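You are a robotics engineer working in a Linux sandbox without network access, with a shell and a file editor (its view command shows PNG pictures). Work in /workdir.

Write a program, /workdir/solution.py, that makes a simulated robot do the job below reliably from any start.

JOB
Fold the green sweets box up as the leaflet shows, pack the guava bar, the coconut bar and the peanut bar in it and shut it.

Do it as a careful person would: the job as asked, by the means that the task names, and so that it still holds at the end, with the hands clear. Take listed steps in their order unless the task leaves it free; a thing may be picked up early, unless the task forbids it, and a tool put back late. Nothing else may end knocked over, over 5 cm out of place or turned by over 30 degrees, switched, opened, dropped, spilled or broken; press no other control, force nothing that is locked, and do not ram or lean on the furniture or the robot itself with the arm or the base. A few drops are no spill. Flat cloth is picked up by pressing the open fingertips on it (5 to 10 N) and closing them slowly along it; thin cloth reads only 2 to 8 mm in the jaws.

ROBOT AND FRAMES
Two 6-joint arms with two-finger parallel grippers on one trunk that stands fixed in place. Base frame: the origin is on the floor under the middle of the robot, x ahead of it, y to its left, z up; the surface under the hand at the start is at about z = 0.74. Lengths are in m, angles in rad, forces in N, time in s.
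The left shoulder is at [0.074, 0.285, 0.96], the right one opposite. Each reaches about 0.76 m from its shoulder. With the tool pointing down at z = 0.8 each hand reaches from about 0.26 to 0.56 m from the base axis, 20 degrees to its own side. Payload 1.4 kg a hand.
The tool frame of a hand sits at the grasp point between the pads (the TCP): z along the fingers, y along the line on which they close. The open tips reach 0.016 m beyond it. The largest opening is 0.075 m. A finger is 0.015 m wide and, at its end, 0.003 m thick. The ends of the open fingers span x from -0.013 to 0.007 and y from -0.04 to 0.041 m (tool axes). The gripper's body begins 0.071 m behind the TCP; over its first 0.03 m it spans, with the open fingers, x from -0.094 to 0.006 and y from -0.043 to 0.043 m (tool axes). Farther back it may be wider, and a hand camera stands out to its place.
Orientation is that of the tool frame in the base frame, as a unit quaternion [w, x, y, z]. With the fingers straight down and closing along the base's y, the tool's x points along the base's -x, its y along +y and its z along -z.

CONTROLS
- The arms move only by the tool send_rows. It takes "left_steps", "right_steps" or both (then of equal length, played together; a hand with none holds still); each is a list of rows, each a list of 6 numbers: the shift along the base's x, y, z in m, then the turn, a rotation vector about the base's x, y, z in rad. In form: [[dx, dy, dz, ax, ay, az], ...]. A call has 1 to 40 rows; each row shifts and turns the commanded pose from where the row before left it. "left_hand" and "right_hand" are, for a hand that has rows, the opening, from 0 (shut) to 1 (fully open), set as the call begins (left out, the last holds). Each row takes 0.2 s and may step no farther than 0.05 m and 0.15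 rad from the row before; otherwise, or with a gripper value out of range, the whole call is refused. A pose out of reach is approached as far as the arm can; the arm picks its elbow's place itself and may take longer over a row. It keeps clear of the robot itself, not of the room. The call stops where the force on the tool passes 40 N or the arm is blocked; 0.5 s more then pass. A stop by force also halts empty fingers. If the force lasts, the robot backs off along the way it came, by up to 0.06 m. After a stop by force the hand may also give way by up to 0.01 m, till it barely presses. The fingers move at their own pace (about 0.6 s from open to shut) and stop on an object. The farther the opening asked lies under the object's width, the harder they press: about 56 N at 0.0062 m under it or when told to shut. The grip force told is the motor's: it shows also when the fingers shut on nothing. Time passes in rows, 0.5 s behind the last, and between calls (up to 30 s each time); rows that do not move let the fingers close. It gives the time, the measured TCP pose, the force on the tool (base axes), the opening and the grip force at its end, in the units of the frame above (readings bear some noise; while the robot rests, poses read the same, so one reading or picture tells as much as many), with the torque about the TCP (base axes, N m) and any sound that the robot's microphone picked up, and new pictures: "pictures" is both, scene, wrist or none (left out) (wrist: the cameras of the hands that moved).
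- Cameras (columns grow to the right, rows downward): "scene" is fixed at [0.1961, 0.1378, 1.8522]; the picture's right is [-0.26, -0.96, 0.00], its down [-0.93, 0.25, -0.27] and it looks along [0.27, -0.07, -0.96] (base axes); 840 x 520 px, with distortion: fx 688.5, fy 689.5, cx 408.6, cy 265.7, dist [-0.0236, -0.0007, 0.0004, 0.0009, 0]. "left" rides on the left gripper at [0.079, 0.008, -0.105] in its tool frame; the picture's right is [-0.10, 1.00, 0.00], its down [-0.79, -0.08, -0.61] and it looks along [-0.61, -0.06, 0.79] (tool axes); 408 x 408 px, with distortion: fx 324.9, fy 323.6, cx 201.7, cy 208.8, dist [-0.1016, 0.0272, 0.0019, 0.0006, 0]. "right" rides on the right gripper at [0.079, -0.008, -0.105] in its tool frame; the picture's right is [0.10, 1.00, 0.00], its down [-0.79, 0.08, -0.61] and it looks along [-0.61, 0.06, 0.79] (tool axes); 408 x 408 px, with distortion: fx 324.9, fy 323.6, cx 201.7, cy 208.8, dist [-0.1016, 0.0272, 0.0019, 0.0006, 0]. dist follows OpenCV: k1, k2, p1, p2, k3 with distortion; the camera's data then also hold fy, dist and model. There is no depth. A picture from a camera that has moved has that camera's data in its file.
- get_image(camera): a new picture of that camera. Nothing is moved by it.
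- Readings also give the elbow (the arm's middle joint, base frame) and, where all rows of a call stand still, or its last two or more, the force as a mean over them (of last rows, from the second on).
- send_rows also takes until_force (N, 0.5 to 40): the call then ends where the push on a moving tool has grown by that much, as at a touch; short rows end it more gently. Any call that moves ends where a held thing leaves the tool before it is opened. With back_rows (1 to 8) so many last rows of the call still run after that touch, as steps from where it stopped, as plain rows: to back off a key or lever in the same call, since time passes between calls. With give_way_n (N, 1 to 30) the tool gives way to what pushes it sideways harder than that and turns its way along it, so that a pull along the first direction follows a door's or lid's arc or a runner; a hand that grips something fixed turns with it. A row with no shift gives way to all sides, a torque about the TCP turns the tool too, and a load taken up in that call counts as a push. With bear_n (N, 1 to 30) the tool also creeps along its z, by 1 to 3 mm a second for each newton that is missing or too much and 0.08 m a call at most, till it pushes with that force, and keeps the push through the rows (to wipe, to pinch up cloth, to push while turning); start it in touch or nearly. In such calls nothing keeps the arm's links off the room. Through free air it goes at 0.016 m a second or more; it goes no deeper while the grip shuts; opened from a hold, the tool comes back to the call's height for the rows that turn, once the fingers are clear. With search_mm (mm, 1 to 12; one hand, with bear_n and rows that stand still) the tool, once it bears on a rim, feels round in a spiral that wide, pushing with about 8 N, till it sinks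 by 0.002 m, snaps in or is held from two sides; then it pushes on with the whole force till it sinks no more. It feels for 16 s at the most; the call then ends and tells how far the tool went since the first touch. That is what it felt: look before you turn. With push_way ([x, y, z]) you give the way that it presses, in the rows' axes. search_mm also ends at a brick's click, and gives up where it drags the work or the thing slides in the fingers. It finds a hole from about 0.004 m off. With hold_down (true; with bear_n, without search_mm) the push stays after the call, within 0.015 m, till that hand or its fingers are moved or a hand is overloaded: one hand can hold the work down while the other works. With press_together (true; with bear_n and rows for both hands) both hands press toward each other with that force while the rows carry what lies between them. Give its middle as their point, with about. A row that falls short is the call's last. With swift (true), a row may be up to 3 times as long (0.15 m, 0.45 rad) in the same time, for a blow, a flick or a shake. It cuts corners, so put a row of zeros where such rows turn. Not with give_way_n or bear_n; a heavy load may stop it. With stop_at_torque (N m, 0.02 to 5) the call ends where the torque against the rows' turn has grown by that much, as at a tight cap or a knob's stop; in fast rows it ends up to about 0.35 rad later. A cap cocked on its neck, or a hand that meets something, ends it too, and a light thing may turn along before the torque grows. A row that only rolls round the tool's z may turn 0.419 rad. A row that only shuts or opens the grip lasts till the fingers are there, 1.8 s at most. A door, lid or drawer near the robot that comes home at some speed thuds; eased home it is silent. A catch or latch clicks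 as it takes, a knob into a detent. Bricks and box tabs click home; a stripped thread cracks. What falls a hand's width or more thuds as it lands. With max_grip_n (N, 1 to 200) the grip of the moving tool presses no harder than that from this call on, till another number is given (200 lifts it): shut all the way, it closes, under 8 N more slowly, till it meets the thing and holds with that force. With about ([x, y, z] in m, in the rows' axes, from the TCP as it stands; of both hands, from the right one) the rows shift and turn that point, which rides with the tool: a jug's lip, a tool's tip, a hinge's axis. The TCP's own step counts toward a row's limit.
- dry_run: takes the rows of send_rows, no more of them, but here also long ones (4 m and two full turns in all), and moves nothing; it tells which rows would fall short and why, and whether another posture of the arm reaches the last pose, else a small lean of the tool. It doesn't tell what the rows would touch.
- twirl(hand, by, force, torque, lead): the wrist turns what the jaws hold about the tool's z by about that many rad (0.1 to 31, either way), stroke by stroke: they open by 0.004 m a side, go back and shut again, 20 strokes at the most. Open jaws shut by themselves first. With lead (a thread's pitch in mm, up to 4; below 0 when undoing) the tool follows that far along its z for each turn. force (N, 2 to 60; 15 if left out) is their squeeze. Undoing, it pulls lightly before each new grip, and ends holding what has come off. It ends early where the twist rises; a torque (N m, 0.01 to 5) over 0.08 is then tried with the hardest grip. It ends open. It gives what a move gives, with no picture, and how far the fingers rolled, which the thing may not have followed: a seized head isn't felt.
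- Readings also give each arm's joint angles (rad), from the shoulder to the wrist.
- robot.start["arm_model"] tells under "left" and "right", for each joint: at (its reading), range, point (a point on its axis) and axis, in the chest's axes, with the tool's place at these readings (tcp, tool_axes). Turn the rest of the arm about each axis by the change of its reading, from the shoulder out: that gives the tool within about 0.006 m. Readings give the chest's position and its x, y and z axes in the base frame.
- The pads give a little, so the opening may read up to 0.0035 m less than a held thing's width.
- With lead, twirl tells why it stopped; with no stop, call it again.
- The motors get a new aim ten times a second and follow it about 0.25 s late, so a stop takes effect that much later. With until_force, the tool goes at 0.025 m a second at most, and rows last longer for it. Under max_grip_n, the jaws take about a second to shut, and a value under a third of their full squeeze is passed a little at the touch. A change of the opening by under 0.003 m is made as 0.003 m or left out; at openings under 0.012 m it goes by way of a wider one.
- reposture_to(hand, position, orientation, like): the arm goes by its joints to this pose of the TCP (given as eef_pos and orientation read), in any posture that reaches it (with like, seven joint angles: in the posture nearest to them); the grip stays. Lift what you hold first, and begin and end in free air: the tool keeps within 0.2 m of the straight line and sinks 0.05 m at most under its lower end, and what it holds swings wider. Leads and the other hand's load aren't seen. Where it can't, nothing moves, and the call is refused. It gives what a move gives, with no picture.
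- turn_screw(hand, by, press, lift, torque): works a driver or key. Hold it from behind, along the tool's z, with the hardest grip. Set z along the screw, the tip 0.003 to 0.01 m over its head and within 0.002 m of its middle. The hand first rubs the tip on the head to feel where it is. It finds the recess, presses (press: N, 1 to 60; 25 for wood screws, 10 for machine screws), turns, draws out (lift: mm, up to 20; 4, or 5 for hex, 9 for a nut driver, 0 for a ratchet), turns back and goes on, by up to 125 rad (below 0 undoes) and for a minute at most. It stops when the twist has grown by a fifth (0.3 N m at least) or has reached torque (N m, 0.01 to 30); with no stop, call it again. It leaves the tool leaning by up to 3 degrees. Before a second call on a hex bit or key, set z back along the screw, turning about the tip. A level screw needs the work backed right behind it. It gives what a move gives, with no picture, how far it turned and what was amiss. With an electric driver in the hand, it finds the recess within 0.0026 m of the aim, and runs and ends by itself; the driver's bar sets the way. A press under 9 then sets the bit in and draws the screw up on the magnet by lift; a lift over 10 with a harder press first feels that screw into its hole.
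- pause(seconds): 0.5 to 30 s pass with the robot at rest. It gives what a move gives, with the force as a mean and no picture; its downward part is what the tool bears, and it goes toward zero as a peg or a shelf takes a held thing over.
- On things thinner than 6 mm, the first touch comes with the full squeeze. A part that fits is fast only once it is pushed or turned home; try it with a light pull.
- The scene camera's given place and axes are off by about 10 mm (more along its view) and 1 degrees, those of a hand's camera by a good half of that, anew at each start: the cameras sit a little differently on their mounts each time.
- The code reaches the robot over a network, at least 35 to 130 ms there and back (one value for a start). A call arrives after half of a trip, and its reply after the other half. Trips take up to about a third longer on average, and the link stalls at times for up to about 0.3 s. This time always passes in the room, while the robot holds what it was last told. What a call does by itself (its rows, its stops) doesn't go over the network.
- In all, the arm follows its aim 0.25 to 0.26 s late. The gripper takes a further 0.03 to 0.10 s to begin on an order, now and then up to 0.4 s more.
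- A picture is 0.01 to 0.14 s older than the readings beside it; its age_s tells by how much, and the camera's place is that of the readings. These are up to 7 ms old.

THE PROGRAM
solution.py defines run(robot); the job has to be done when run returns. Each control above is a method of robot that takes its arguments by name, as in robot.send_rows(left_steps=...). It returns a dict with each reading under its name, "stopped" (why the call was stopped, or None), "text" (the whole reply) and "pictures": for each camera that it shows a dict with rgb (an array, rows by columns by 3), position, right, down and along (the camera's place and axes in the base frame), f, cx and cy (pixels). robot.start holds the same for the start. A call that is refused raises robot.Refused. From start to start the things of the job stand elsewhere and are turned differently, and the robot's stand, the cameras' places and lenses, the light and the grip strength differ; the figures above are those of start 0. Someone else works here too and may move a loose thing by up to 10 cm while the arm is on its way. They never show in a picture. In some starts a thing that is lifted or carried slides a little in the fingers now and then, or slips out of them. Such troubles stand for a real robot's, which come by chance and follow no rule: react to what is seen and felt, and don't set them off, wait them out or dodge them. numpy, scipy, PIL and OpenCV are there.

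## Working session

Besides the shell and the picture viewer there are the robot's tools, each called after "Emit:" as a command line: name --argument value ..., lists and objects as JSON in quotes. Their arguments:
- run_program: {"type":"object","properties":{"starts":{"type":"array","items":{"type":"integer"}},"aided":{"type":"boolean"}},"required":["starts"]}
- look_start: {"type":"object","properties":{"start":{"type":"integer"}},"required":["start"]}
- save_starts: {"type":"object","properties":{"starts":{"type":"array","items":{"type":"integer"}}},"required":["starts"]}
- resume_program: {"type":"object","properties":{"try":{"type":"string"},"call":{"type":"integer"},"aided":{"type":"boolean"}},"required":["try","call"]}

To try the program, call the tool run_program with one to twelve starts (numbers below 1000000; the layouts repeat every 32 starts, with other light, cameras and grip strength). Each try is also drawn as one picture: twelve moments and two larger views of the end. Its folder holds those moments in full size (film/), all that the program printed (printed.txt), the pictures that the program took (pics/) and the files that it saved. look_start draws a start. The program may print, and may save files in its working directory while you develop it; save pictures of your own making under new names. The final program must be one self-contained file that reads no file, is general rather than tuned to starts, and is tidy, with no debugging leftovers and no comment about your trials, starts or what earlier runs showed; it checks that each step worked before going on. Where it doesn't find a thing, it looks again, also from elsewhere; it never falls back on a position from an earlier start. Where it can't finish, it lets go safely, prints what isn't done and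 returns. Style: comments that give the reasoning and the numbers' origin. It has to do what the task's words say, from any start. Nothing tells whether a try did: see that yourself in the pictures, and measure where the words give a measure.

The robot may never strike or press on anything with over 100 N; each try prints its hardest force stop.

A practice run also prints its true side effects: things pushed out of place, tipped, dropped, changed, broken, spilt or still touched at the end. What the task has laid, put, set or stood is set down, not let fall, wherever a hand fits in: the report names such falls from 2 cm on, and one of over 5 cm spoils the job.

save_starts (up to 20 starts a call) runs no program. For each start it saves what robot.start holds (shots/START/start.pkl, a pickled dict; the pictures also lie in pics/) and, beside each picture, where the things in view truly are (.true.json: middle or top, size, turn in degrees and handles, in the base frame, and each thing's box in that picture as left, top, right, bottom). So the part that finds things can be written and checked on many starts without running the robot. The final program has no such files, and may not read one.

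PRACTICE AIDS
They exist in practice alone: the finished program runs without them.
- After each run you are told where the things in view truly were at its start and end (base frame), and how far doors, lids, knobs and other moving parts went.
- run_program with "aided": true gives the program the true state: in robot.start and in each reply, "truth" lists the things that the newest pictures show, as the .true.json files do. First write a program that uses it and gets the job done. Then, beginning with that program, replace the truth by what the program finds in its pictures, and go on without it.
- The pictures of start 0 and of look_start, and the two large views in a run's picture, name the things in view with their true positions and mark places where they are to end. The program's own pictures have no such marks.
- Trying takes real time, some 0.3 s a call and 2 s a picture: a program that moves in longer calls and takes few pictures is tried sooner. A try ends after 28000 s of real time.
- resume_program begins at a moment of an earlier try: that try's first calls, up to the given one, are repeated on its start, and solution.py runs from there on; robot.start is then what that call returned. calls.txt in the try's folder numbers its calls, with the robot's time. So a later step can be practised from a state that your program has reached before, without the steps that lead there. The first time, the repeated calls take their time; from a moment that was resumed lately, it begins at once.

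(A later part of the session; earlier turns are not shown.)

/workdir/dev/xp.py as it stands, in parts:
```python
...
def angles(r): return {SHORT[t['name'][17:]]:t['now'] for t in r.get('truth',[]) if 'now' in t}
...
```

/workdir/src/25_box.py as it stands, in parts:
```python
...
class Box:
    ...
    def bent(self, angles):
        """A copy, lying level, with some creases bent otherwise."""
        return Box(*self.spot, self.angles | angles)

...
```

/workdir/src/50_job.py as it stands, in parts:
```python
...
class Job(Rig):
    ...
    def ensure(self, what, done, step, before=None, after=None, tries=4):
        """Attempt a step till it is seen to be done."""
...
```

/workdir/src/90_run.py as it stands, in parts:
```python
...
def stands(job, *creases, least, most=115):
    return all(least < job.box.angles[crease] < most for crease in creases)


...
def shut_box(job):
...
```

View /workdir/v/m.png

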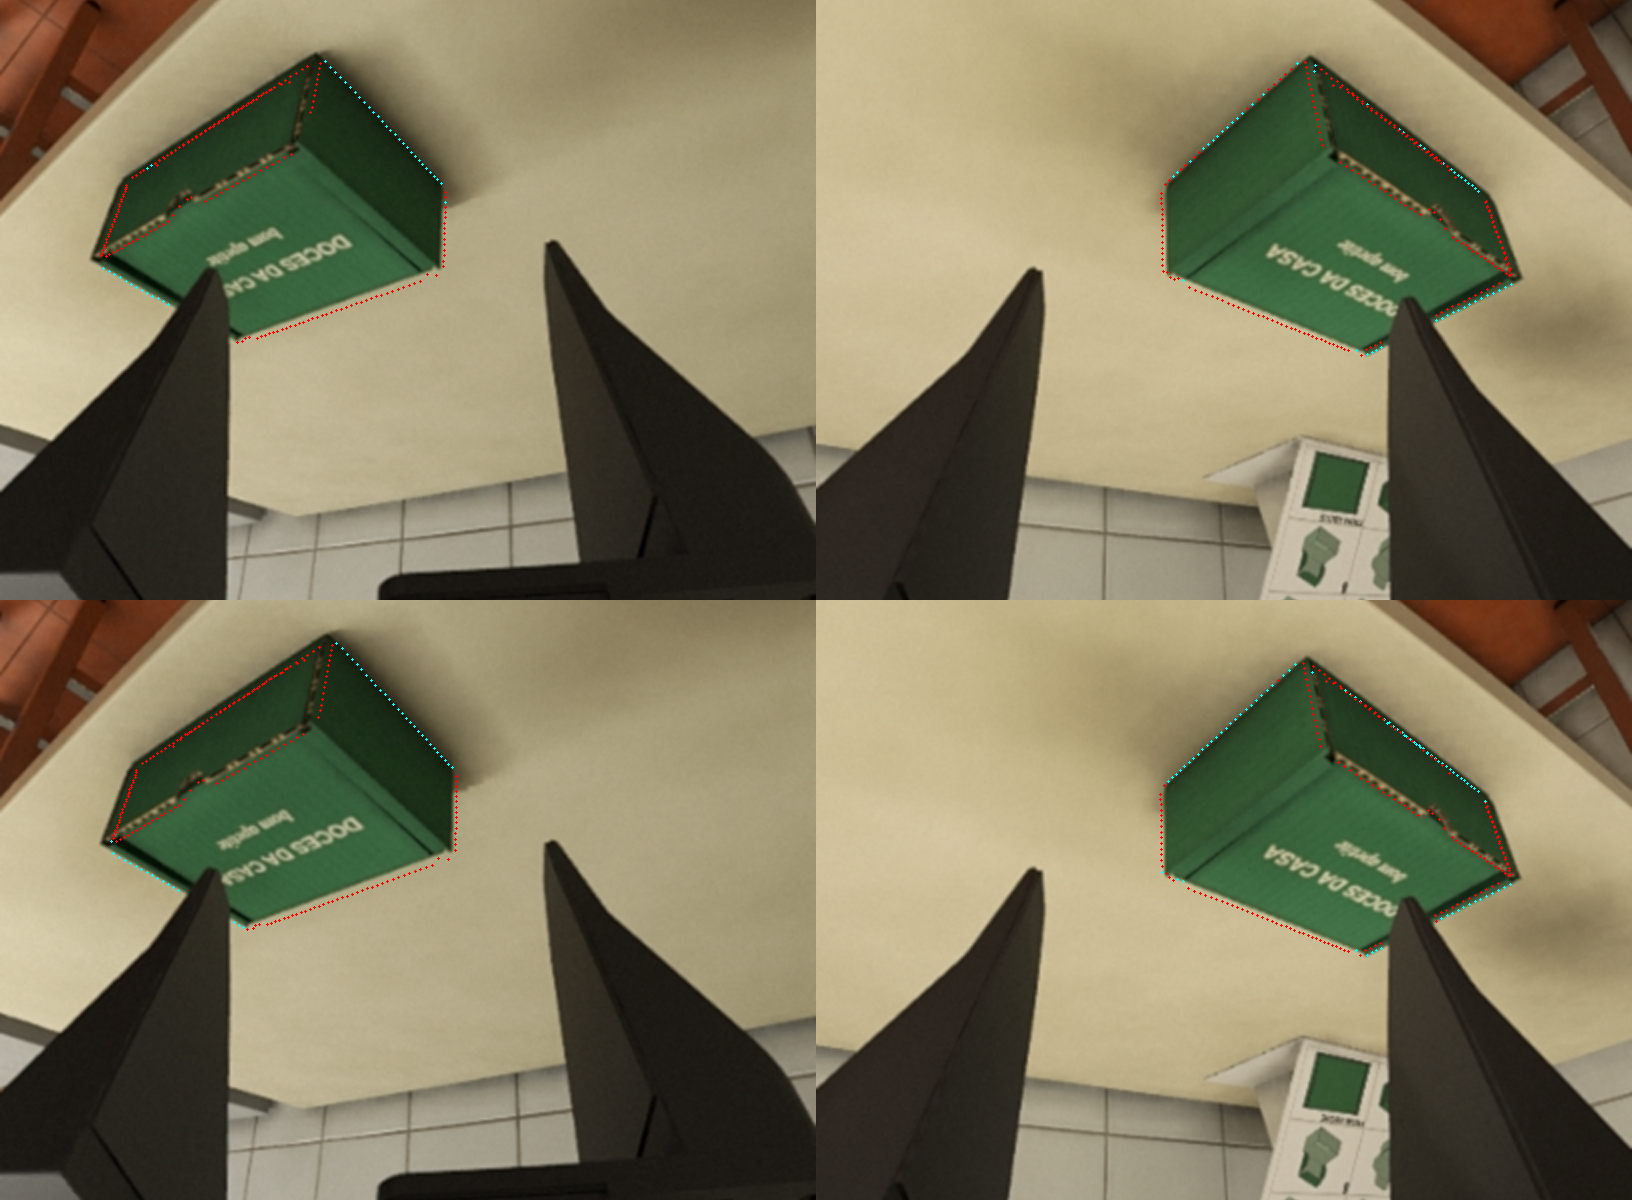

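```bash
cd /workdir; dev/x <<'E'
for d in sorted(glob.glob('runs/06[3-5]*/log.pkl')):
    lg=pickle.load(open(d,'rb')); A=lg[-1].get('after',lg[-1]['state'])['box'][1]
    print(d[5:16],'%.0f %.0f'%(A['lid'],A['tuck']),end=' | ')
E
dev/e <<'E'
rep('''    job.ensure("shut the lid", lambda: stands(job, "lid", least=85, most=97) and stands(job, "tuck", least=70), step, set_straight, tries=8)''',
'''    job.ensure("shut the lid", shut, step, set_straight, tries=8)''')
rep('''def shut_box(job):
    def step(job):''','''def shut_box(job):
    def shut():
        """Nothing may stand out of the box's outline: 3 degrees would raise the lid's edge by 6 mm."""
        return job.box.angles["lid"] > 87 and job.box.angles["tuck"] > 70

    def step(job):''')
rep('''        self.box = fit.box.bent({})

    def see''','''        self.box = fit.box.bent({"lid": min(fit.box.angles["lid"], 90)})       # flush, it has no outline of its own

    def see''')
rep('.astype(int).T)] > 30','.astype(int).T)] > 38')
E
sed -n 1,177p src/25_box.py
```

```text
063_start1/ 96 83 | 063_start35 90 85 | 063_start45 -2 20 | 063_start51 95 83 | 063_start52 -0 19 | 063_start53 96 84 | 064_start45 -0 10 | 064_start49 96 83 | 064_start52 95 83 | 064_start55 95 83 | 064_start58 0 15 | 064_start67 94 84 | 065_start64 92 84 | 065_start66 95 84 | 065_start68 96 83 | 065_start69 94 84 | 065_start70 97 83 | 065_start71 94 84 | # ---------------------------------------------------------------- the box

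CARD = 3.0                          # the card's thickness; the creases bend about its middle
LEFT, RIGHT = -1, 1                 # the box's sides, as signs of its x
SIDES = (RIGHT, LEFT)


def make_panels():
    """Each panel's parent, a point of its crease, the way out from there, and its outline when flat.

    The box's frame: origin under the middle of the floor panel, y toward the lid, z up. The sizes were
    measured in hand-camera pictures of the flat blank.
    """
    def mirrored(half):
        return half + [(-x, y) for x, y in half[::-1]]

    panels = {
        "floor": (None, (0, 0), (0, 1), mirrored([(83.2, -56.6), (83.2, 56.6)])),
        "front": ("floor", (0, -56.6), (0, -1),
                  mirrored([(5.4, -109.9), (9.6, -114), (11, -119.4), (79.8, -119.4), (79.8, -56.6)])),
        "back": ("floor", (0, 56.6), (0, 1), mirrored([(79.8, 56.6), (79.8, 119.4)])),
        "lid": ("back", (0, 119.4), (0, 1), mirrored([(72.1, 119.4), (72.1, 229.1)])),
        "tuck": ("lid", (0, 229.1), (0, 1),
                 mirrored([(67.3, 229.1), (67.3, 268.5), (64.4, 275.4), (60.2, 280.8), (54.5, 284.3), (48, 286.3)]))}
    ear = [(79.8, 59), (131, 59), (132.5, 63), (132.5, 101.6), (107.5, 115.6), (79.8, 117.3)]
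    wing = [(72.1, 121.9), (73.9, 121.9), (88.9, 127), (102, 136.6), (116.4, 153.8), (126, 169.2), (126, 203.9),
            (72.1, 222.9)]
    for side in SIDES:
        for name, parent, crease, outline in (
                ("front ear", "front", 79.8, [(x, -y) for x, y in ear[::-1]]),
                ("back ear", "back", 79.8, ear),
                ("wing", "lid", 72.1, wing),
                ("outer", "floor", 83.2, [(83.2, -57.9), (146.3, -57.9), (146.3, 57.9), (83.2, 57.9)]),
                ("top", ("outer", side), 146.3, [(146.3, -57.9), (152.9, -53.8), (152.9, 53.8), (146.3, 57.9)]),
                ("inner", ("top", side), 152.9, [(152.9, -53.8), (214.6, -50.7), (214.6, 50.7), (152.9, 53.8)])):
            panels[name, side] = (parent, (side * crease, 0), (side, 0), [(side * x, y) for x, y in outline[::side]])
    return {name: (parent, vec(*crease, CARD / 2), vec(*out, 0), np.array([(x, y, CARD / 2) for x, y in outline]))
            for name, (parent, crease, out, outline) in panels.items()}


PANELS = make_panels()
NAMES = list(PANELS)
CREASES = NAMES[1:]                 # a crease has the name of the panel that swings on it


def hangs_on(name, crease):
    return name is not None and (name == crease or hangs_on(PANELS[name][0], crease))


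HANGS = np.array([[hangs_on(name, crease) for crease in CREASES] for name in NAMES])


def draw_plan():
    """The flat blank at two pixels a millimetre: each panel's number, and -1 beside the card."""
    plan = np.full((1200, 1200), -1, np.int8)
    for number, name in enumerate(NAMES):
        cv2.fillPoly(plan, [np.rint(PANELS[name][3][:, :2] * 2 + 600).astype(np.int32)], number)
    return plan


PLAN = draw_plan()


def panel_at(points):
    cells = np.clip(points[..., :2] * 2 + 600.5, 0, 1199).astype(int)
    return PLAN[cells[..., 1], cells[..., 0]]


def edge_points():
    """Points every 4 mm round each panel: their place, the edge's direction, their panel, and if it is cut.

    A crease is listed once for either way that it may face.
    """
    found = []
    for number, name in enumerate(NAMES):
        outline = PANELS[name][3]
        for a, b in zip(outline, np.roll(outline, -1, 0)):
            along = unit(b - a)
            for distance in np.arange(3, length(b - a) - 2, 4):
                point = a + along * distance
                beyond = panel_at(point + cross(along, UP) * 1.2)
                neighbour = NAMES[beyond] if beyond >= 0 else "air"
                if neighbour == PANELS[name][0]:
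                    found += [(point, along, number, False), (point, -along, number, False)]
                elif neighbour == "air" or PANELS[neighbour][0] != name:
                    found.append((point, along, number, True))
    return [np.array(column) for column in zip(*found)]


def face_points():
    """Points every 14 mm all over the blank, and their panels."""
    grid = np.mgrid[-210:211:14, -112:287:14, 0:1].reshape(3, -1).T + UP * CARD / 2
    return grid[panel_at(grid) >= 0], panel_at(grid)[panel_at(grid) >= 0]


EDGES = edge_points()
FACES = face_points()


def fold(angles):
    """For creases bent by these angles (degrees), the panels' turns and shifts from their flat places."""
    turns, shifts = [np.eye(3)], [np.zeros(3)]
    for name in CREASES:
        parent, crease, out, _ = PANELS[name]
        bend = turn(cross(out, UP) * np.radians(angles.get(name, 0)))
        turns.append(turns[NAMES.index(parent)] @ bend)
        shifts.append(shifts[NAMES.index(parent)] + turns[NAMES.index(parent)] @ crease - turns[-1] @ crease)
    return np.array(turns), np.array(shifts)


def on_panel(name, x, y, angles, off=0):
    """Where the blank's point (x, y) lies, taken `off` out from the card's outer face, and the way inward."""
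    turns, shifts = fold(angles)
    number = NAMES.index(name)
    return turns[number] @ vec(x, y, -off) + shifts[number], turns[number] @ UP


class Box:
    """Where the box lies and how its creases are bent."""

    def __init__(self, x, y, yaw, angles=()):
        self.place, self.axes = vec(x, y, 0), rot_z(yaw)
        self.angles = {name: 0.0 for name in CREASES} | dict(angles)

    @property
    def spot(self):
        return vec(*self.place[:2], heading(self.axes[:, 0]))

    def bent(self, angles):
        """A copy, lying level, with some creases bent otherwise."""
        return Box(*self.spot, self.angles | angles)

    def panels(self):
        """The panels' turns and shifts from the flat blank to the robot's frame."""
        turns, shifts = fold(self.angles)
        return self.axes @ turns, shifts @ self.axes.T + self.place

    def faces(self):
        turns, shifts = self.panels()
        return np.einsum("nij,nj->ni", turns[FACES[1]], FACES[0]) + shifts[FACES[1]]

    def edges(self):
        turns, shifts = self.panels()
        return np.einsum("nij,nj->ni", turns[EDGES[2]], EDGES[0]) + shifts[EDGES[2]]

    def points(self):
        return np.vstack([self.faces(), self.edges()])

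    def depths(self, eye, rays):
        """How far along each ray each panel lies; infinite where the ray passes it by."""
        turns, shifts = self.panels()
        eyes, ways = np.einsum("pji,pj->pi", turns, eye - shifts)[:, None], rays @ turns
        depth = (CARD / 2 - eyes[..., 2]) / (ways[..., 2] + 1e-9)
        hit = panel_at(eyes + ways * depth[..., None]) == np.arange(len(NAMES))[:, None]
        return np.where(hit & (depth > 0), depth, np.inf)

    def borders(self, eye):
        """Where green borders on something else as seen from `eye`: points, ways outward, panels.

        That is so along the box's outline, and along its cut edges, which are brown.
        """
        _, along, panel, cut = EDGES
        points, turns = self.edges(), self.panels()[0][panel]
        along, face = np.einsum("nij,nj->ni", turns, along), turns[..., 2]
        distance = length(points - eye)
        rays = (points - eye) / distance[:, None]
        facing = -(rays * face).sum(1)
        out = unit(cross(rays, along)) * np.where(cut, np.sign(facing), 1)[:, None]
        points = points + np.where(cut[:, None], face * np.sign(facing)[:, None], out) * CARD / 2
        depths = self.depths(eye, unit(points + out * 2 - eye))
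        depths[panel[cut], cut] = np.inf
        behind = depths.min(0) - distance
        shows_cut = cut & (-(rays * cross(along, face)).sum(1) * CARD > distance / 320)    # a pixel wide
        seen = np.where(np.isinf(behind), ~cut | (np.abs(facing) > 0.15), shows_cut & (behind > 6))
        return points[seen], out[seen], panel[seen]
```

Emit:
run_program --starts '[72,73,74,76,80,82]' --aided true

```text
start 72: the program ran to its end; ended at 1237 s after 511 calls; force stops 0; side effects: none; picture: runs/066_start72/film.png
truly, at the start (base frame, m): green sweets box middle [0.317, -0.024, 0.741], turned -106.0 degrees; guava bar middle [0.271, 0.224, 0.748], turned 150.0 degrees; green sweets box inside top [0.321, -0.025, 0.743], turned -106.0 degrees; coconut bar middle [0.276, -0.314, 0.748], turned 89.0 degrees; peanut bar middle [0.473, 0.197, 0.748], turned -86.0 degrees; green sweets box right outer wall middle [0.286, -0.135, 0.741], turned to -0.0 degrees (shut 90.0, open 0.0); green sweets box right wall top middle [0.276, -0.168, 0.741], turned to 0.0 degrees (shut 90.0, open 0.0); green sweets box right back ear middle [0.372, -0.149, 0.741], turned to 0.0 degrees (shut 90.0, open 0.0); green sweets box right inner wall middle [0.267, -0.201, 0.741], turned to 0.0 degrees (shut 90.0, open 0.0); green sweets box right front ear middle [0.205, -0.102, 0.741], turned to -0.0 degrees (shut 90.0, open 0.0); green sweets box back wall middle [0.402, -0.048, 0.741], turned to -0.0 degrees (shut 90.0, open 0.0); green sweets box front wall middle [0.232, 0.0, 0.741], turned to 0.0 degrees (shut 90.0, open 0.0); green sweets box right lid wing middle [0.459, -0.163, 0.741], turned to 0.0 degrees (shut 90.0, open 0.0); green sweets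 box left inner wall middle [0.367, 0.153, 0.741], turned to 0.0 degrees (shut 90.0, open 0.0); green sweets box left front ear middle [0.262, 0.1, 0.741], turned to -0.0 degrees (shut 90.0, open 0.0); green sweets box left wall top middle [0.357, 0.12, 0.741], turned to 0.0 degrees (shut 90.0, open 0.0)
truly, at the end (base frame, m): green sweets box middle [0.405, -0.02, 0.741], turned -93.0 degrees; guava bar middle [0.406, 0.006, 0.751], turned 178.0 degrees; green sweets box inside top [0.409, -0.02, 0.743], turned -93.0 degrees; coconut bar middle [0.276, -0.314, 0.748], turned 89.0 degrees; peanut bar middle [0.381, 0.312, 0.748], turned 180.0 degrees; green sweets box right lid wing middle [0.459, -0.118, 0.86], turned to -1.3 degrees (shut 90.0, open 0.0); green sweets box right wall top middle [0.401, -0.1, 0.805], turned to 81.2 degrees (shut 90.0, open 0.0); green sweets box right outer wall middle [0.401, -0.103, 0.773], turned to 89.6 degrees (shut 90.0, open 0.0); green sweets box left lid wing middle [0.469, 0.072, 0.86], turned to -1.2 degrees (shut 90.0, open 0.0); green sweets box right inner wall middle [0.401, -0.096, 0.775], turned to 98.1 degrees (shut 90.0, open 0.0); green sweets box left wall top middle [0.41, 0.06, 0.805], turned to 79.9 degrees (shut 90.0, open 0.0); green sweets box left outer wall middle [0.41, 0.063, 0.773], turned to 89.6 degrees (shut 90.0, open 0.0); green sweets box tuck flap middle [0.457, -0.023, 0.941], turned to 17.7 degrees (shut 90.0, open 0.0); green sweets box left inner wall middle [0.409, 0.056, 0.775], turned to 99.3 degrees (shut 90.0, open 0.0); green sweets box lid middle [0.463, -0.023, 0.859], turned to -0.4 degrees (shut 90.0, open 0.0)
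truly, parts that move: green sweets box right outer wall turns from 90 (shut) to 0 (open) degrees: -0 at the start, -0.1 to 90.4 on the way, 89.6 at the end; green sweets box right wall top turns from 90 (shut) to 0 (open) degrees: 0 at the start, 0 to 99.1 on the way, 81.2 at the end; green sweets box right back ear turns from 90 (shut) to 0 (open) degrees: 0 at the start, -14.9 to 158.9 on the way, 89.5 at the end; green sweets box right inner wall turns from 90 (shut) to 0 (open) degrees: 0 at the start, 0 to 110.1 on the way, 98.1 at the end; green sweets box right front ear turns from 90 (shut) to 0 (open) degrees: -0 at the start, -44.8 to 172 on the way, 89.5 at the end; green sweets box back wall turns from 90 (shut) to 0 (open) degrees: -0 at the start, -0.1 to 143.4 on the way, 89.2 at the end; green sweets box front wall turns from 90 (shut) to 0 (open) degrees: 0 at the start, 0 to 152.7 on the way, 89.8 at the end; green sweets box right lid wing turns from 90 (shut) to 0 (open) degrees: 0 at the start, -1.5 to 0.2 on the way, -1.3 at the end
troubles 6 | Stopped: it did not work to pack the coconut bar. Not done: pack the bars; shut the box.

start 73: the program ran to its end; ended at 1126 s after 465 calls; force stops 0; side effects: none; picture: runs/066_start73/film.png
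truly, at the start (base frame, m): green sweets box middle [0.437, -0.033, 0.741], turned 146.0 degrees; guava bar middle [0.425, 0.246, 0.748], turned -108.0 degrees; green sweets box inside top [0.435, -0.036, 0.743], turned 146.0 degrees; coconut bar middle [0.46, -0.382, 0.748], turned -145.0 degrees; peanut bar middle [0.55, 0.235, 0.748], turned 171.0 degrees; green sweets box right lid wing middle [0.261, -0.125, 0.741], turned to 0.0 degrees (shut 90.0, open 0.0); green sweets box lid middle [0.34, -0.178, 0.741], turned to -0.0 degrees (shut 90.0, open 0.0); green sweets box right back ear middle [0.302, -0.047, 0.741], turned to -0.0 degrees (shut 90.0, open 0.0); green sweets box back wall middle [0.388, -0.106, 0.741], turned to -0.0 degrees (shut 90.0, open 0.0); green sweets box tuck flap middle [0.294, -0.247, 0.741], turned to -0.0 degrees (shut 90.0, open 0.0); green sweets box left lid wing middle [0.419, -0.231, 0.741], turned to 0.0 degrees (shut 90.0, open 0.0); green sweets box right outer wall middle [0.342, 0.031, 0.741], turned to -0.0 degrees (shut 90.0, open 0.0); green sweets box right wall top middle [0.313, 0.05, 0.741], turned to -0.0 degrees (shut 90.0, open 0.0); green sweets box left back ear middle [0.476, -0.163, 0.741], turned to 0.0 degrees (shut 90.0, open 0.0); green sweets box right inner wall middle [0.284, 0.07, 0.741], turned to -0.0 degrees (shut 90.0, open 0.0); green sweets box left outer wall middle [0.533, -0.097, 0.741], turned to -0.0 degrees (shut 90.0, open 0.0)
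truly, at the end (base frame, m): green sweets box middle [0.405, -0.029, 0.741], turned -91.0 degrees; green sweets box right wall top middle [0.403, -0.11, 0.805], turned to 80.6 degrees (shut 90.0, open 0.0); green sweets box left wall top middle [0.407, 0.051, 0.805], turned to 80.4 degrees (shut 90.0, open 0.0); green sweets box right outer wall middle [0.403, -0.113, 0.773], turned to 89.6 degrees (shut 90.0, open 0.0); green sweets box right lid wing middle [0.404, -0.102, 0.779], turned to 89.1 degrees (shut 90.0, open 0.0); green sweets box left outer wall middle [0.407, 0.054, 0.773], turned to 89.6 degrees (shut 90.0, open 0.0); green sweets box right inner wall middle [0.403, -0.106, 0.775], turned to 98.7 degrees (shut 90.0, open 0.0); green sweets box left lid wing middle [0.408, 0.043, 0.779], turned to 89.8 degrees (shut 90.0, open 0.0); green sweets box left inner wall middle [0.407, 0.047, 0.775], turned to 98.8 degrees (shut 90.0, open 0.0); green sweets box lid middle [0.405, -0.029, 0.802], turned to 91.4 degrees (shut 90.0, open 0.0); green sweets box front wall middle [0.348, -0.028, 0.773], turned to 89.3 degrees (shut 90.0, open 0.0); green sweets box tuck flap middle [0.351, -0.028, 0.772], turned to 88.2 degrees (shut 90.0, open 0.0); green sweets box back wall middle [0.461, -0.031, 0.773], turned to 91.0 degrees (shut 90.0, open 0.0)
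truly, parts that move: green sweets box right lid wing turns from 90 (shut) to 0 (open) degrees: 0 at the start, -1.4 to 166.3 on the way, 89.1 at the end; green sweets box lid turns from 90 (shut) to 0 (open) degrees: -0 at the start, -12.7 to 91.4 on the way, 91.4 at the end; green sweets box right back ear turns from 90 (shut) to 0 (open) degrees: -0 at the start, -21 to 161 on the way, 89.5 at the end; green sweets box back wall turns from 90 (shut) to 0 (open) degrees: -0 at the start, -0.1 to 145.6 on the way, 91 at the end; green sweets box tuck flap turns from 90 (shut) to 0 (open) degrees: -0 at the start, -0 to 119.9 on the way, 88.2 at the end; green sweets box left lid wing turns from 90 (shut) to 0 (open) degrees: 0 at the start, 0 to 167.9 on the way, 89.8 at the end; green sweets box right outer wall turns from 90 (shut) to 0 (open) degrees: -0 at the start, -0.3 to 90.4 on the way, 89.6 at the end; green sweets box right wall top turns from 90 (shut) to 0 (open) degrees: -0 at the start, -0 to 99.2 on the way, 80.6 at the end
troubles 0 | The box is folded, packed and shut.

start 74: the program ran to its end; ended at 1185 s after 491 calls; force stops 0; side effects: none; picture: runs/066_start74/film.png
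truly, at the start (base frame, m): green sweets box middle [0.439, -0.082, 0.741], turned -175.0 degrees; guava bar middle [0.326, 0.276, 0.748], turned 139.0 degrees; green sweets box inside top [0.439, -0.086, 0.743], turned -175.0 degrees; coconut bar middle [0.326, -0.363, 0.748], turned -125.0 degrees; peanut bar middle [0.458, 0.11, 0.748], turned 64.0 degrees; green sweets box right lid wing middle [0.358, -0.264, 0.741], turned to 0.0 degrees (shut 90.0, open 0.0); green sweets box right back ear middle [0.341, -0.177, 0.741], turned to 0.0 degrees (shut 90.0, open 0.0); green sweets box right front ear middle [0.327, -0.005, 0.741], turned to -0.0 degrees (shut 90.0, open 0.0); green sweets box lid middle [0.453, -0.256, 0.741], turned to -0.0 degrees (shut 90.0, open 0.0); green sweets box back wall middle [0.446, -0.17, 0.741], turned to -0.0 degrees (shut 90.0, open 0.0); green sweets box front wall middle [0.432, 0.005, 0.741], turned to 0.0 degrees (shut 90.0, open 0.0); green sweets box tuck flap middle [0.46, -0.339, 0.741], turned to -0.0 degrees (shut 90.0, open 0.0); green sweets box right outer wall middle [0.324, -0.092, 0.741], turned to -0.0 degrees (shut 90.0, open 0.0); green sweets box right wall top middle [0.29, -0.095, 0.741], turned to -0.0 degrees (shut 90.0, open 0.0); green sweets box left lid wing middle [0.548, -0.249, 0.741], turned to 0.0 degrees (shut 90.0, open 0.0); green sweets box right inner wall middle [0.255, -0.098, 0.741], turned to -0.0 degrees (shut 90.0, open 0.0)
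truly, at the end (base frame, m): green sweets box right wall top middle [0.404, -0.085, 0.805], turned to 80.4 degrees (shut 90.0, open 0.0); green sweets box left wall top middle [0.402, 0.076, 0.805], turned to 80.6 degrees (shut 90.0, open 0.0); green sweets box left outer wall middle [0.402, 0.079, 0.773], turned to 89.6 degrees (shut 90.0, open 0.0); green sweets box right outer wall middle [0.404, -0.088, 0.773], turned to 89.6 degrees (shut 90.0, open 0.0); green sweets box right lid wing middle [0.405, -0.077, 0.779], turned to 89.1 degrees (shut 90.0, open 0.0); green sweets box left lid wing middle [0.403, 0.068, 0.779], turned to 89.1 degrees (shut 90.0, open 0.0); green sweets box right inner wall middle [0.404, -0.081, 0.775], turned to 98.8 degrees (shut 90.0, open 0.0); green sweets box left inner wall middle [0.402, 0.072, 0.775], turned to 98.7 degrees (shut 90.0, open 0.0); green sweets box lid middle [0.403, -0.005, 0.802], turned to 91.3 degrees (shut 90.0, open 0.0); green sweets box front wall middle [0.346, -0.006, 0.773], turned to 89.3 degrees (shut 90.0, open 0.0); green sweets box tuck flap middle [0.349, -0.006, 0.772], turned to 88.3 degrees (shut 90.0, open 0.0); green sweets box back wall middle [0.459, -0.004, 0.773], turned to 91.1 degrees (shut 90.0, open 0.0)
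truly, parts that move: green sweets box right lid wing turns from 90 (shut) to 0 (open) degrees: 0 at the start, 0 to 166.6 on the way, 89.1 at the end; green sweets box right back ear turns from 90 (shut) to 0 (open) degrees: 0 at the start, -20.2 to 161.8 on the way, 89.5 at the end; green sweets box right front ear turns from 90 (shut) to 0 (open) degrees: -0 at the start, -33.8 to 172 on the way, 89.6 at the end; green sweets box lid turns from 90 (shut) to 0 (open) degrees: -0 at the start, -13.1 to 91.3 on the way, 91.3 at the end; green sweets box back wall turns from 90 (shut) to 0 (open) degrees: -0 at the start, -0.2 to 145.3 on the way, 91.1 at the end; green sweets box front wall turns from 90 (shut) to 0 (open) degrees: 0 at the start, -0.1 to 149.8 on the way, 89.3 at the end; green sweets box tuck flap turns from 90 (shut) to 0 (open) degrees: -0 at the start, -0 to 119.2 on the way, 88.3 at the end; green sweets box right outer wall turns from 90 (shut) to 0 (open) degrees: -0 at the start, -0.1 to 90.5 on the way, 89.6 at the end
troubles 0 | The box is folded, packed and shut.

start 76: the program ran to its end; ended at 1246 s after 534 calls; force stops 0; side effects: none; picture: runs/066_start76/film.png
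truly, at the start (base frame, m): green sweets box middle [0.492, -0.058, 0.741], turned -134.0 degrees; guava bar middle [0.314, 0.075, 0.748], turned 107.0 degrees; green sweets box inside top [0.495, -0.061, 0.743], turned -134.0 degrees; coconut bar middle [0.399, -0.419, 0.748], turned 130.0 degrees; peanut bar middle [0.434, 0.284, 0.748], turned -124.0 degrees; green sweets box right inner wall middle [0.365, -0.191, 0.741], turned to 0.0 degrees (shut 90.0, open 0.0); green sweets box right wall top middle [0.389, -0.166, 0.741], turned to 0.0 degrees (shut 90.0, open 0.0); green sweets box right front ear middle [0.357, -0.074, 0.741], turned to -0.0 degrees (shut 90.0, open 0.0); green sweets box right outer wall middle [0.413, -0.141, 0.741], turned to -0.0 degrees (shut 90.0, open 0.0); green sweets box right back ear middle [0.482, -0.194, 0.741], turned to 0.0 degrees (shut 90.0, open 0.0); green sweets box front wall middle [0.429, 0.003, 0.741], turned to 0.0 degrees (shut 90.0, open 0.0); green sweets box left front ear middle [0.502, 0.078, 0.741], turned to -0.0 degrees (shut 90.0, open 0.0); green sweets box back wall middle [0.556, -0.119, 0.741], turned to -0.0 degrees (shut 90.0, open 0.0); green sweets box right lid wing middle [0.553, -0.248, 0.741], turned to 0.0 degrees (shut 90.0, open 0.0); green sweets box left outer wall middle [0.571, 0.025, 0.741], turned to -0.0 degrees (shut 90.0, open 0.0); green sweets box lid middle [0.618, -0.178, 0.741], turned to -0.0 degrees (shut 90.0, open 0.0)
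truly, at the end (base frame, m): green sweets box left wall top middle [0.422, 0.059, 0.805], turned to 80.6 degrees (shut 90.0, open 0.0); green sweets box right wall top middle [0.432, -0.101, 0.805], turned to 80.6 degrees (shut 90.0, open 0.0); green sweets box left outer wall middle [0.422, 0.062, 0.773], turned to 89.6 degrees (shut 90.0, open 0.0); green sweets box left lid wing middle [0.424, 0.051, 0.779], turned to 89.1 degrees (shut 90.0, open 0.0); green sweets box left inner wall middle [0.422, 0.055, 0.775], turned to 98.7 degrees (shut 90.0, open 0.0); green sweets box right outer wall middle [0.432, -0.105, 0.773], turned to 89.6 degrees (shut 90.0, open 0.0); green sweets box right lid wing middle [0.433, -0.093, 0.779], turned to 89.1 degrees (shut 90.0, open 0.0); green sweets box right inner wall middle [0.432, -0.098, 0.775], turned to 98.7 degrees (shut 90.0, open 0.0); green sweets box lid middle [0.428, -0.021, 0.802], turned to 91.4 degrees (shut 90.0, open 0.0); green sweets box front wall middle [0.37, -0.025, 0.773], turned to 89.4 degrees (shut 90.0, open 0.0); green sweets box tuck flap middle [0.373, -0.025, 0.772], turned to 88.1 degrees (shut 90.0, open 0.0); green sweets box back wall middle [0.483, -0.018, 0.773], turned to 91.0 degrees (shut 90.0, open 0.0)
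truly, parts that move: green sweets box right inner wall turns from 90 (shut) to 0 (open) degrees: 0 at the start, 0 to 111.6 on the way, 98.7 at the end; green sweets box right wall top turns from 90 (shut) to 0 (open) degrees: 0 at the start, 0 to 99.2 on the way, 80.6 at the end; green sweets box right front ear turns from 90 (shut) to 0 (open) degrees: -0 at the start, -40.7 to 172 on the way, 89.5 at the end; green sweets box right outer wall turns from 90 (shut) to 0 (open) degrees: -0 at the start, -8.2 to 90.4 on the way, 89.6 at the end; green sweets box right back ear turns from 90 (shut) to 0 (open) degrees: 0 at the start, -13.6 to 158.3 on the way, 89.5 at the end; green sweets box front wall turns from 90 (shut) to 0 (open) degrees: 0 at the start, 0 to 151.6 on the way, 89.4 at the end; green sweets box left front ear turns from 90 (shut) to 0 (open) degrees: -0 at the start, -40.7 to 172 on the way, 89.5 at the end; green sweets box back wall turns from 90 (shut) to 0 (open) degrees: -0 at the start, -0.1 to 142.7 on the way, 91 at the end
troubles 0 | The box is folded, packed and shut.

start 80: the program ran to its end; ended at 1190 s after 502 calls; force stops 0; side effects: none; picture: runs/066_start80/film.png
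truly, at the start (base frame, m): green sweets box middle [0.439, 0.009, 0.741], turned 156.0 degrees; guava bar middle [0.392, 0.406, 0.748], turned 40.0 degrees; green sweets box inside top [0.438, 0.005, 0.743], turned 156.0 degrees; coconut bar middle [0.436, -0.365, 0.748], turned 33.0 degrees; peanut bar middle [0.416, 0.276, 0.748], turned -117.0 degrees; green sweets box right back ear middle [0.309, -0.029, 0.741], turned to 0.0 degrees (shut 90.0, open 0.0); green sweets box right lid wing middle [0.282, -0.113, 0.741], turned to 0.0 degrees (shut 90.0, open 0.0); green sweets box right wall top middle [0.302, 0.069, 0.741], turned to 0.0 degrees (shut 90.0, open 0.0); green sweets box right outer wall middle [0.334, 0.055, 0.741], turned to -0.0 degrees (shut 90.0, open 0.0); green sweets box right inner wall middle [0.271, 0.082, 0.741], turned to 0.0 degrees (shut 90.0, open 0.0); green sweets box lid middle [0.37, -0.151, 0.741], turned to -0.0 degrees (shut 90.0, open 0.0); green sweets box back wall middle [0.404, -0.072, 0.741], turned to -0.0 degrees (shut 90.0, open 0.0); green sweets box right front ear middle [0.378, 0.13, 0.741], turned to -0.0 degrees (shut 90.0, open 0.0); green sweets box tuck flap middle [0.337, -0.227, 0.741], turned to -0.0 degrees (shut 90.0, open 0.0); green sweets box front wall middle [0.474, 0.089, 0.741], turned to 0.0 degrees (shut 90.0, open 0.0); green sweets box left lid wing middle [0.457, -0.189, 0.741], turned to 0.0 degrees (shut 90.0, open 0.0)
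truly, at the end (base frame, m): green sweets box left wall top middle [0.403, 0.041, 0.805], turned to 82.0 degrees (shut 90.0, open 0.0); green sweets box right wall top middle [0.41, -0.12, 0.805], turned to 80.8 degrees (shut 90.0, open 0.0); green sweets box left outer wall middle [0.402, 0.044, 0.773], turned to 89.6 degrees (shut 90.0, open 0.0); green sweets box right outer wall middle [0.41, -0.123, 0.773], turned to 89.6 degrees (shut 90.0, open 0.0); green sweets box right lid wing middle [0.41, -0.112, 0.779], turned to 89.1 degrees (shut 90.0, open 0.0); green sweets box left lid wing middle [0.404, 0.033, 0.779], turned to 89.3 degrees (shut 90.0, open 0.0); green sweets box right inner wall middle [0.41, -0.116, 0.775], turned to 98.5 degrees (shut 90.0, open 0.0); green sweets box left inner wall middle [0.403, 0.037, 0.774], turned to 97.3 degrees (shut 90.0, open 0.0); green sweets box lid middle [0.407, -0.039, 0.802], turned to 91.4 degrees (shut 90.0, open 0.0); green sweets box front wall middle [0.349, -0.042, 0.773], turned to 89.3 degrees (shut 90.0, open 0.0); green sweets box tuck flap middle [0.352, -0.042, 0.772], turned to 88.2 degrees (shut 90.0, open 0.0); green sweets box back wall middle [0.462, -0.037, 0.773], turned to 91.1 degrees (shut 90.0, open 0.0); leaflet middle [0.707, 0.296, 0.873], turned -91.0 degrees
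truly, parts that move: green sweets box right back ear turns from 90 (shut) to 0 (open) degrees: 0 at the start, -21.7 to 154.7 on the way, 89.5 at the end; green sweets box right lid wing turns from 90 (shut) to 0 (open) degrees: 0 at the start, -1.4 to 166.3 on the way, 89.1 at the end; green sweets box right wall top turns from 90 (shut) to 0 (open) degrees: 0 at the start, -0.1 to 99.1 on the way, 80.8 at the end; green sweets box right outer wall turns from 90 (shut) to 0 (open) degrees: -0 at the start, -9.4 to 90.4 on the way, 89.6 at the end; green sweets box right inner wall turns from 90 (shut) to 0 (open) degrees: 0 at the start, -0.1 to 110.6 on the way, 98.5 at the end; green sweets box lid turns from 90 (shut) to 0 (open) degrees: -0 at the start, -14 to 91.4 on the way, 91.4 at the end; green sweets box back wall turns from 90 (shut) to 0 (open) degrees: -0 at the start, -0.1 to 145.9 on the way, 91.1 at the end; green sweets box right front ear turns from 90 (shut) to 0 (open) degrees: -0 at the start, -42.7 to 171 on the way, 89.5 at the end
troubles 0 | The box is folded, packed and shut.

start 82: the program ran to its end; ended at 1174 s after 512 calls; force stops 0; side effects: none; picture: runs/066_start82/film.png
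truly, at the start (base frame, m): green sweets box middle [0.484, 0.058, 0.741], turned -156.0 degrees; guava bar middle [0.495, 0.383, 0.748], turned -170.0 degrees; green sweets box inside top [0.486, 0.054, 0.743], turned -156.0 degrees; coconut bar middle [0.433, -0.299, 0.748], turned -72.0 degrees; peanut bar middle [0.459, 0.253, 0.748], turned -132.0 degrees; green sweets box right inner wall middle [0.316, -0.018, 0.741], turned to 0.0 degrees (shut 90.0, open 0.0); green sweets box right wall top middle [0.348, -0.004, 0.741], turned to 0.0 degrees (shut 90.0, open 0.0); green sweets box right back ear middle [0.424, -0.065, 0.741], turned to 0.0 degrees (shut 90.0, open 0.0); green sweets box right outer wall middle [0.379, 0.01, 0.741], turned to -0.0 degrees (shut 90.0, open 0.0); green sweets box right lid wing middle [0.469, -0.141, 0.741], turned to 0.0 degrees (shut 90.0, open 0.0); green sweets box right front ear middle [0.353, 0.093, 0.741], turned to -0.0 degrees (shut 90.0, open 0.0); green sweets box back wall middle [0.52, -0.023, 0.741], turned to -0.0 degrees (shut 90.0, open 0.0); green sweets box front wall middle [0.448, 0.137, 0.741], turned to 0.0 degrees (shut 90.0, open 0.0); green sweets box lid middle [0.556, -0.101, 0.741], turned to -0.0 degrees (shut 90.0, open 0.0); green sweets box left front ear middle [0.544, 0.18, 0.741], turned to -0.0 degrees (shut 90.0, open 0.0); green sweets box tuck flap middle [0.59, -0.177, 0.741], turned to -0.0 degrees (shut 90.0, open 0.0)
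truly, at the end (base frame, m): green sweets box right wall top middle [0.416, -0.089, 0.805], turned to 80.7 degrees (shut 90.0, open 0.0); green sweets box left wall top middle [0.409, 0.072, 0.805], turned to 80.0 degrees (shut 90.0, open 0.0); green sweets box right outer wall middle [0.416, -0.092, 0.773], turned to 89.6 degrees (shut 90.0, open 0.0); green sweets box right lid wing middle [0.417, -0.081, 0.779], turned to 89.1 degrees (shut 90.0, open 0.0); green sweets box right inner wall middle [0.416, -0.085, 0.775], turned to 98.6 degrees (shut 90.0, open 0.0); green sweets box left outer wall middle [0.409, 0.075, 0.773], turned to 89.6 degrees (shut 90.0, open 0.0); green sweets box left lid wing middle [0.411, 0.064, 0.779], turned to 89.5 degrees (shut 90.0, open 0.0); green sweets box left inner wall middle [0.409, 0.068, 0.775], turned to 99.2 degrees (shut 90.0, open 0.0); green sweets box lid middle [0.413, -0.008, 0.802], turned to 91.4 degrees (shut 90.0, open 0.0); green sweets box front wall middle [0.356, -0.011, 0.773], turned to 89.3 degrees (shut 90.0, open 0.0); green sweets box tuck flap middle [0.359, -0.011, 0.772], turned to 88.2 degrees (shut 90.0, open 0.0); green sweets box back wall middle [0.468, -0.006, 0.773], turned to 91.0 degrees (shut 90.0, open 0.0)
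truly, parts that move: green sweets box right inner wall turns from 90 (shut) to 0 (open) degrees: 0 at the start, -0.1 to 111.7 on the way, 98.6 at the end; green sweets box right wall top turns from 90 (shut) to 0 (open) degrees: 0 at the start, -0.1 to 99.2 on the way, 80.7 at the end; green sweets box right back ear turns from 90 (shut) to 0 (open) degrees: 0 at the start, -18.6 to 161.2 on the way, 89.5 at the end; green sweets box right outer wall turns from 90 (shut) to 0 (open) degrees: -0 at the start, -0.1 to 90.4 on the way, 89.6 at the end; green sweets box right lid wing turns from 90 (shut) to 0 (open) degrees: 0 at the start, -1.3 to 166.3 on the way, 89.1 at the end; green sweets box right front ear turns from 90 (shut) to 0 (open) degrees: -0 at the start, -42.1 to 172 on the way, 89.5 at the end; green sweets box back wall turns from 90 (shut) to 0 (open) degrees: -0 at the start, -0.1 to 144.7 on the way, 91 at the end; green sweets box front wall turns from 90 (shut) to 0 (open) degrees: 0 at the start, 0 to 151.9 on the way, 89.3 at the end
troubles 0 | The box is folded, packed and shut.
```

```bash
cd /workdir; tail -22 runs/066_start72/full.txt | cut -c1-200; head -5 runs/066_start72/full.txt;  for s in 72 73 74 76 80 82; do echo $s $(for k in "lay blank" "lift " raise "fold ears" "fold side" "set box" "pack " "fold wing" "shut lid" STOP; do grep -c "$k" runs/066_start$s/full.txt; done); done; cat src/45_table.py
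```

```text
raise side 232 t673 399,-13,-90 d-9,5,1 F89 B68 RO35
256 heard click, click
fold side wall 264 t734 397,-11,-91 d-9,5,1 B89 RFE90 RO90 RT81 RI98 LBE74
raise side 284 t772 397,-19,-93 d-9,3,0 LBE84!74 LO35
321 heard click, click
fold side wall 329 t843 397,-17,-93 d-8,3,0 LFE90 LBE90 LO90 LT80 LI99
344 parked g 359,425,0
(431/52) pack guava bar 364 t910 396,-15,-93 d-9,5,0
Trouble on the way to pack the coconut bar: the coconut bar is not where it was.
pack coconut b 387 t962 397,-16,-93 d-8,4,0
Trouble on the way to pack the coconut bar: the coconut bar is not where it was.
(419/54) pack coconut b 410 t1013 396,-16,-93 d-9,4,0
Trouble on the way to pack the coconut bar: the coconut bar is not where it was.
pack coconut b 430 t1061 396,-16,-93 d-9,4,0
Trouble on the way to pack the coconut bar: the coconut bar is not where it was.
pack coconut b 454 t1110 397,-17,-93 d-8,3,0
Trouble on the way to pack the coconut bar: the coconut bar is not where it was.
(432/56) pack coconut b 477 t1160 396,-16,-93 d-9,4,0
Trouble on the way to pack the coconut bar: the coconut bar is not where it was.
pack coconut b 500 t1209 396,-16,-93 d-9,4,0
Stopped: it did not work to pack the coconut bar. Not done: pack the bars; shut the box.
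calls 511 t 1236.5
cal 14 t43 306,-22,-105 d-11,2,1 12
14 bars g(256,232,-30) c(264,-312,-90) p(456,200,-90)
W [ 370.   20. -180.]
31 parked p 365,320,0
lay blank cros 35 t112 360,12,-158 d-11,3,0
72 2 2 3 3 2 1 14 0 0 0
73 2 2 3 2 2 1 3 2 2 0
74 1 2 3 2 2 1 3 2 2 0
76 2 2 3 3 2 1 3 2 2 1
80 2 2 3 3 2 1 3 2 2 0
82 1 2 3 2 2 1 3 2 2 0
# ---------------------------------------------------------------- room on the table

def distance_to(points):
    """A map of how far each cell is from the nearest of these points."""
    empty = np.ones(CELLS.shape[:2], bool)
    empty[cell_of(points)] = False
    return ndimage.distance_transform_edt(empty) * CELL


class Table:
    """Maps of the table without the box and the bars, from views of it while the blank is flat.

    room: how far each cell is from anything that stands on the table or was not seen.
    support: how far it is from that and from the table's edge.
    """

    def __init__(self, views, blank):
        bare = ndimage.binary_opening(from_above(views, [verdict(view, "table") for view in views]) > 0, np.ones((4, 4)))
        under = distance_to(blank.points()) < 11
        patches = ndimage.label(bare | under)[0]
        bare &= patches == patches[cell_of(blank.place)]
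        # Patches that are narrower than two bars are bars, shade or glare.
        other = ~bare & ~under
        other &= ndimage.maximum_filter(ndimage.minimum_filter(other, 25), 35)
        # The patch that reaches from the robot's trunk to the table's near edge is only air.
        patches = ndimage.label(other & (CELLS[..., 0] < 400))[0]
        air = (patches == patches[cell_of(np.zeros(2))]) & (CELLS[..., 0] > 110)
        self.room = ndimage.distance_transform_edt(~other | air) * CELL
        self.support = ndimage.distance_transform_edt(~other) * CELL


def outside_of_hand(opening):
    """Points on the outside of a hand, in the tool's frame from the fingertips (measured in pictures)."""
    fin = ((0, -4), (8, -11), (16, -19), (27, -31), (38, -43), (48, -59), (58, -75), (66, -94))    # depth, slant
    fingers = [(x, side * (opening / 2 + thick), -depth) for depth, slant in fin for x in np.linspace(slant, 7, 5)
               for side in SIDES for thick in (0, 3 + 0.22 * depth)]
    blocks = np.mgrid[-94:7:6j, -43:43:5j, -87:-86], np.mgrid[70:100:3j, -23:23:3j, -148:-116:2j], \
        np.mgrid[-75:-13:3j, -31:31:3j, -230:-120:4j]        # the gripper's body, the camera and the wrist
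    return np.vstack([fingers, *(block.reshape(3, -1).T for block in blocks)])


UNKNOWN = 1000.0                    # the height given to all that is neither bare table nor the box or a bar


def too_low(goal, heights, opening=75):
    """By how much a hand at this pose would have to rise to clear a map of heights."""
    points = outside_of_hand(opening) @ goal[1].T + goal[0]
    return (heights[cell_of(points)] - np.maximum(points[:, 2], 0)).max()


def between(start, end, count):
    """So many spots (x, y, turn) evenly along the way from start to end, both included; these may be stacks."""
    way = (end - start) * (1, 1, 0) + wrap(end - start) * UP
    return start[..., None, :] + way[..., None, :] * np.linspace(0, 1, count)[:, None]


def laid(points, spots):
    """Where points of a thing come to lie when it is at each of these spots."""
    turned = np.exp(1j * np.radians(spots[..., 2:])) * (points[:, 0] + 1j * points[:, 1])
    return np.stack([turned.real, turned.imag], -1) + spots[..., None, :2]


def outline_of(box):
    """Some points of the box's cut edges, in its own frame."""
    return Box(0, 0, 0, box.angles).edges()[EDGES[3]][::5]


def route(box, goal, room):
    """Spots along a short way for the box, with one bend in it, that keeps its outline off things."""
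    start, outline = box.spot, outline_of(box)
    bends = np.vstack([goal, np.mgrid[310:471:40, -240:121:40, -180:180:15].reshape(3, -1).T])
    ways = np.concatenate([between(start, bends, 8), between(bends, goal, 8)[:, 1:]], 1)
    rims = laid(outline, ways)
    travel = length(np.diff(rims, axis=1)).max(2)
    tight = np.maximum(0, 45 - room[cell_of(rims[:, 1:])]) / 10
    bend = ways[(travel * (1 + tight.max(2) ** 2 + 0.1 * (tight ** 2).sum(2))).sum(1).argmin(), 7]
    legs = [(a, b, length(np.diff(laid(outline, between(a, b, 8)), axis=0)).sum(0).max())
            for a, b in ((start, bend), (bend, goal))]
    spots = np.vstack([start, *(between(a, b, int(rim / 15) + 2)[1:] for a, b, rim in legs if rim > 1)])
    spots[:, 2] = np.unwrap(spots[:, 2], period=360)
    return spots
```

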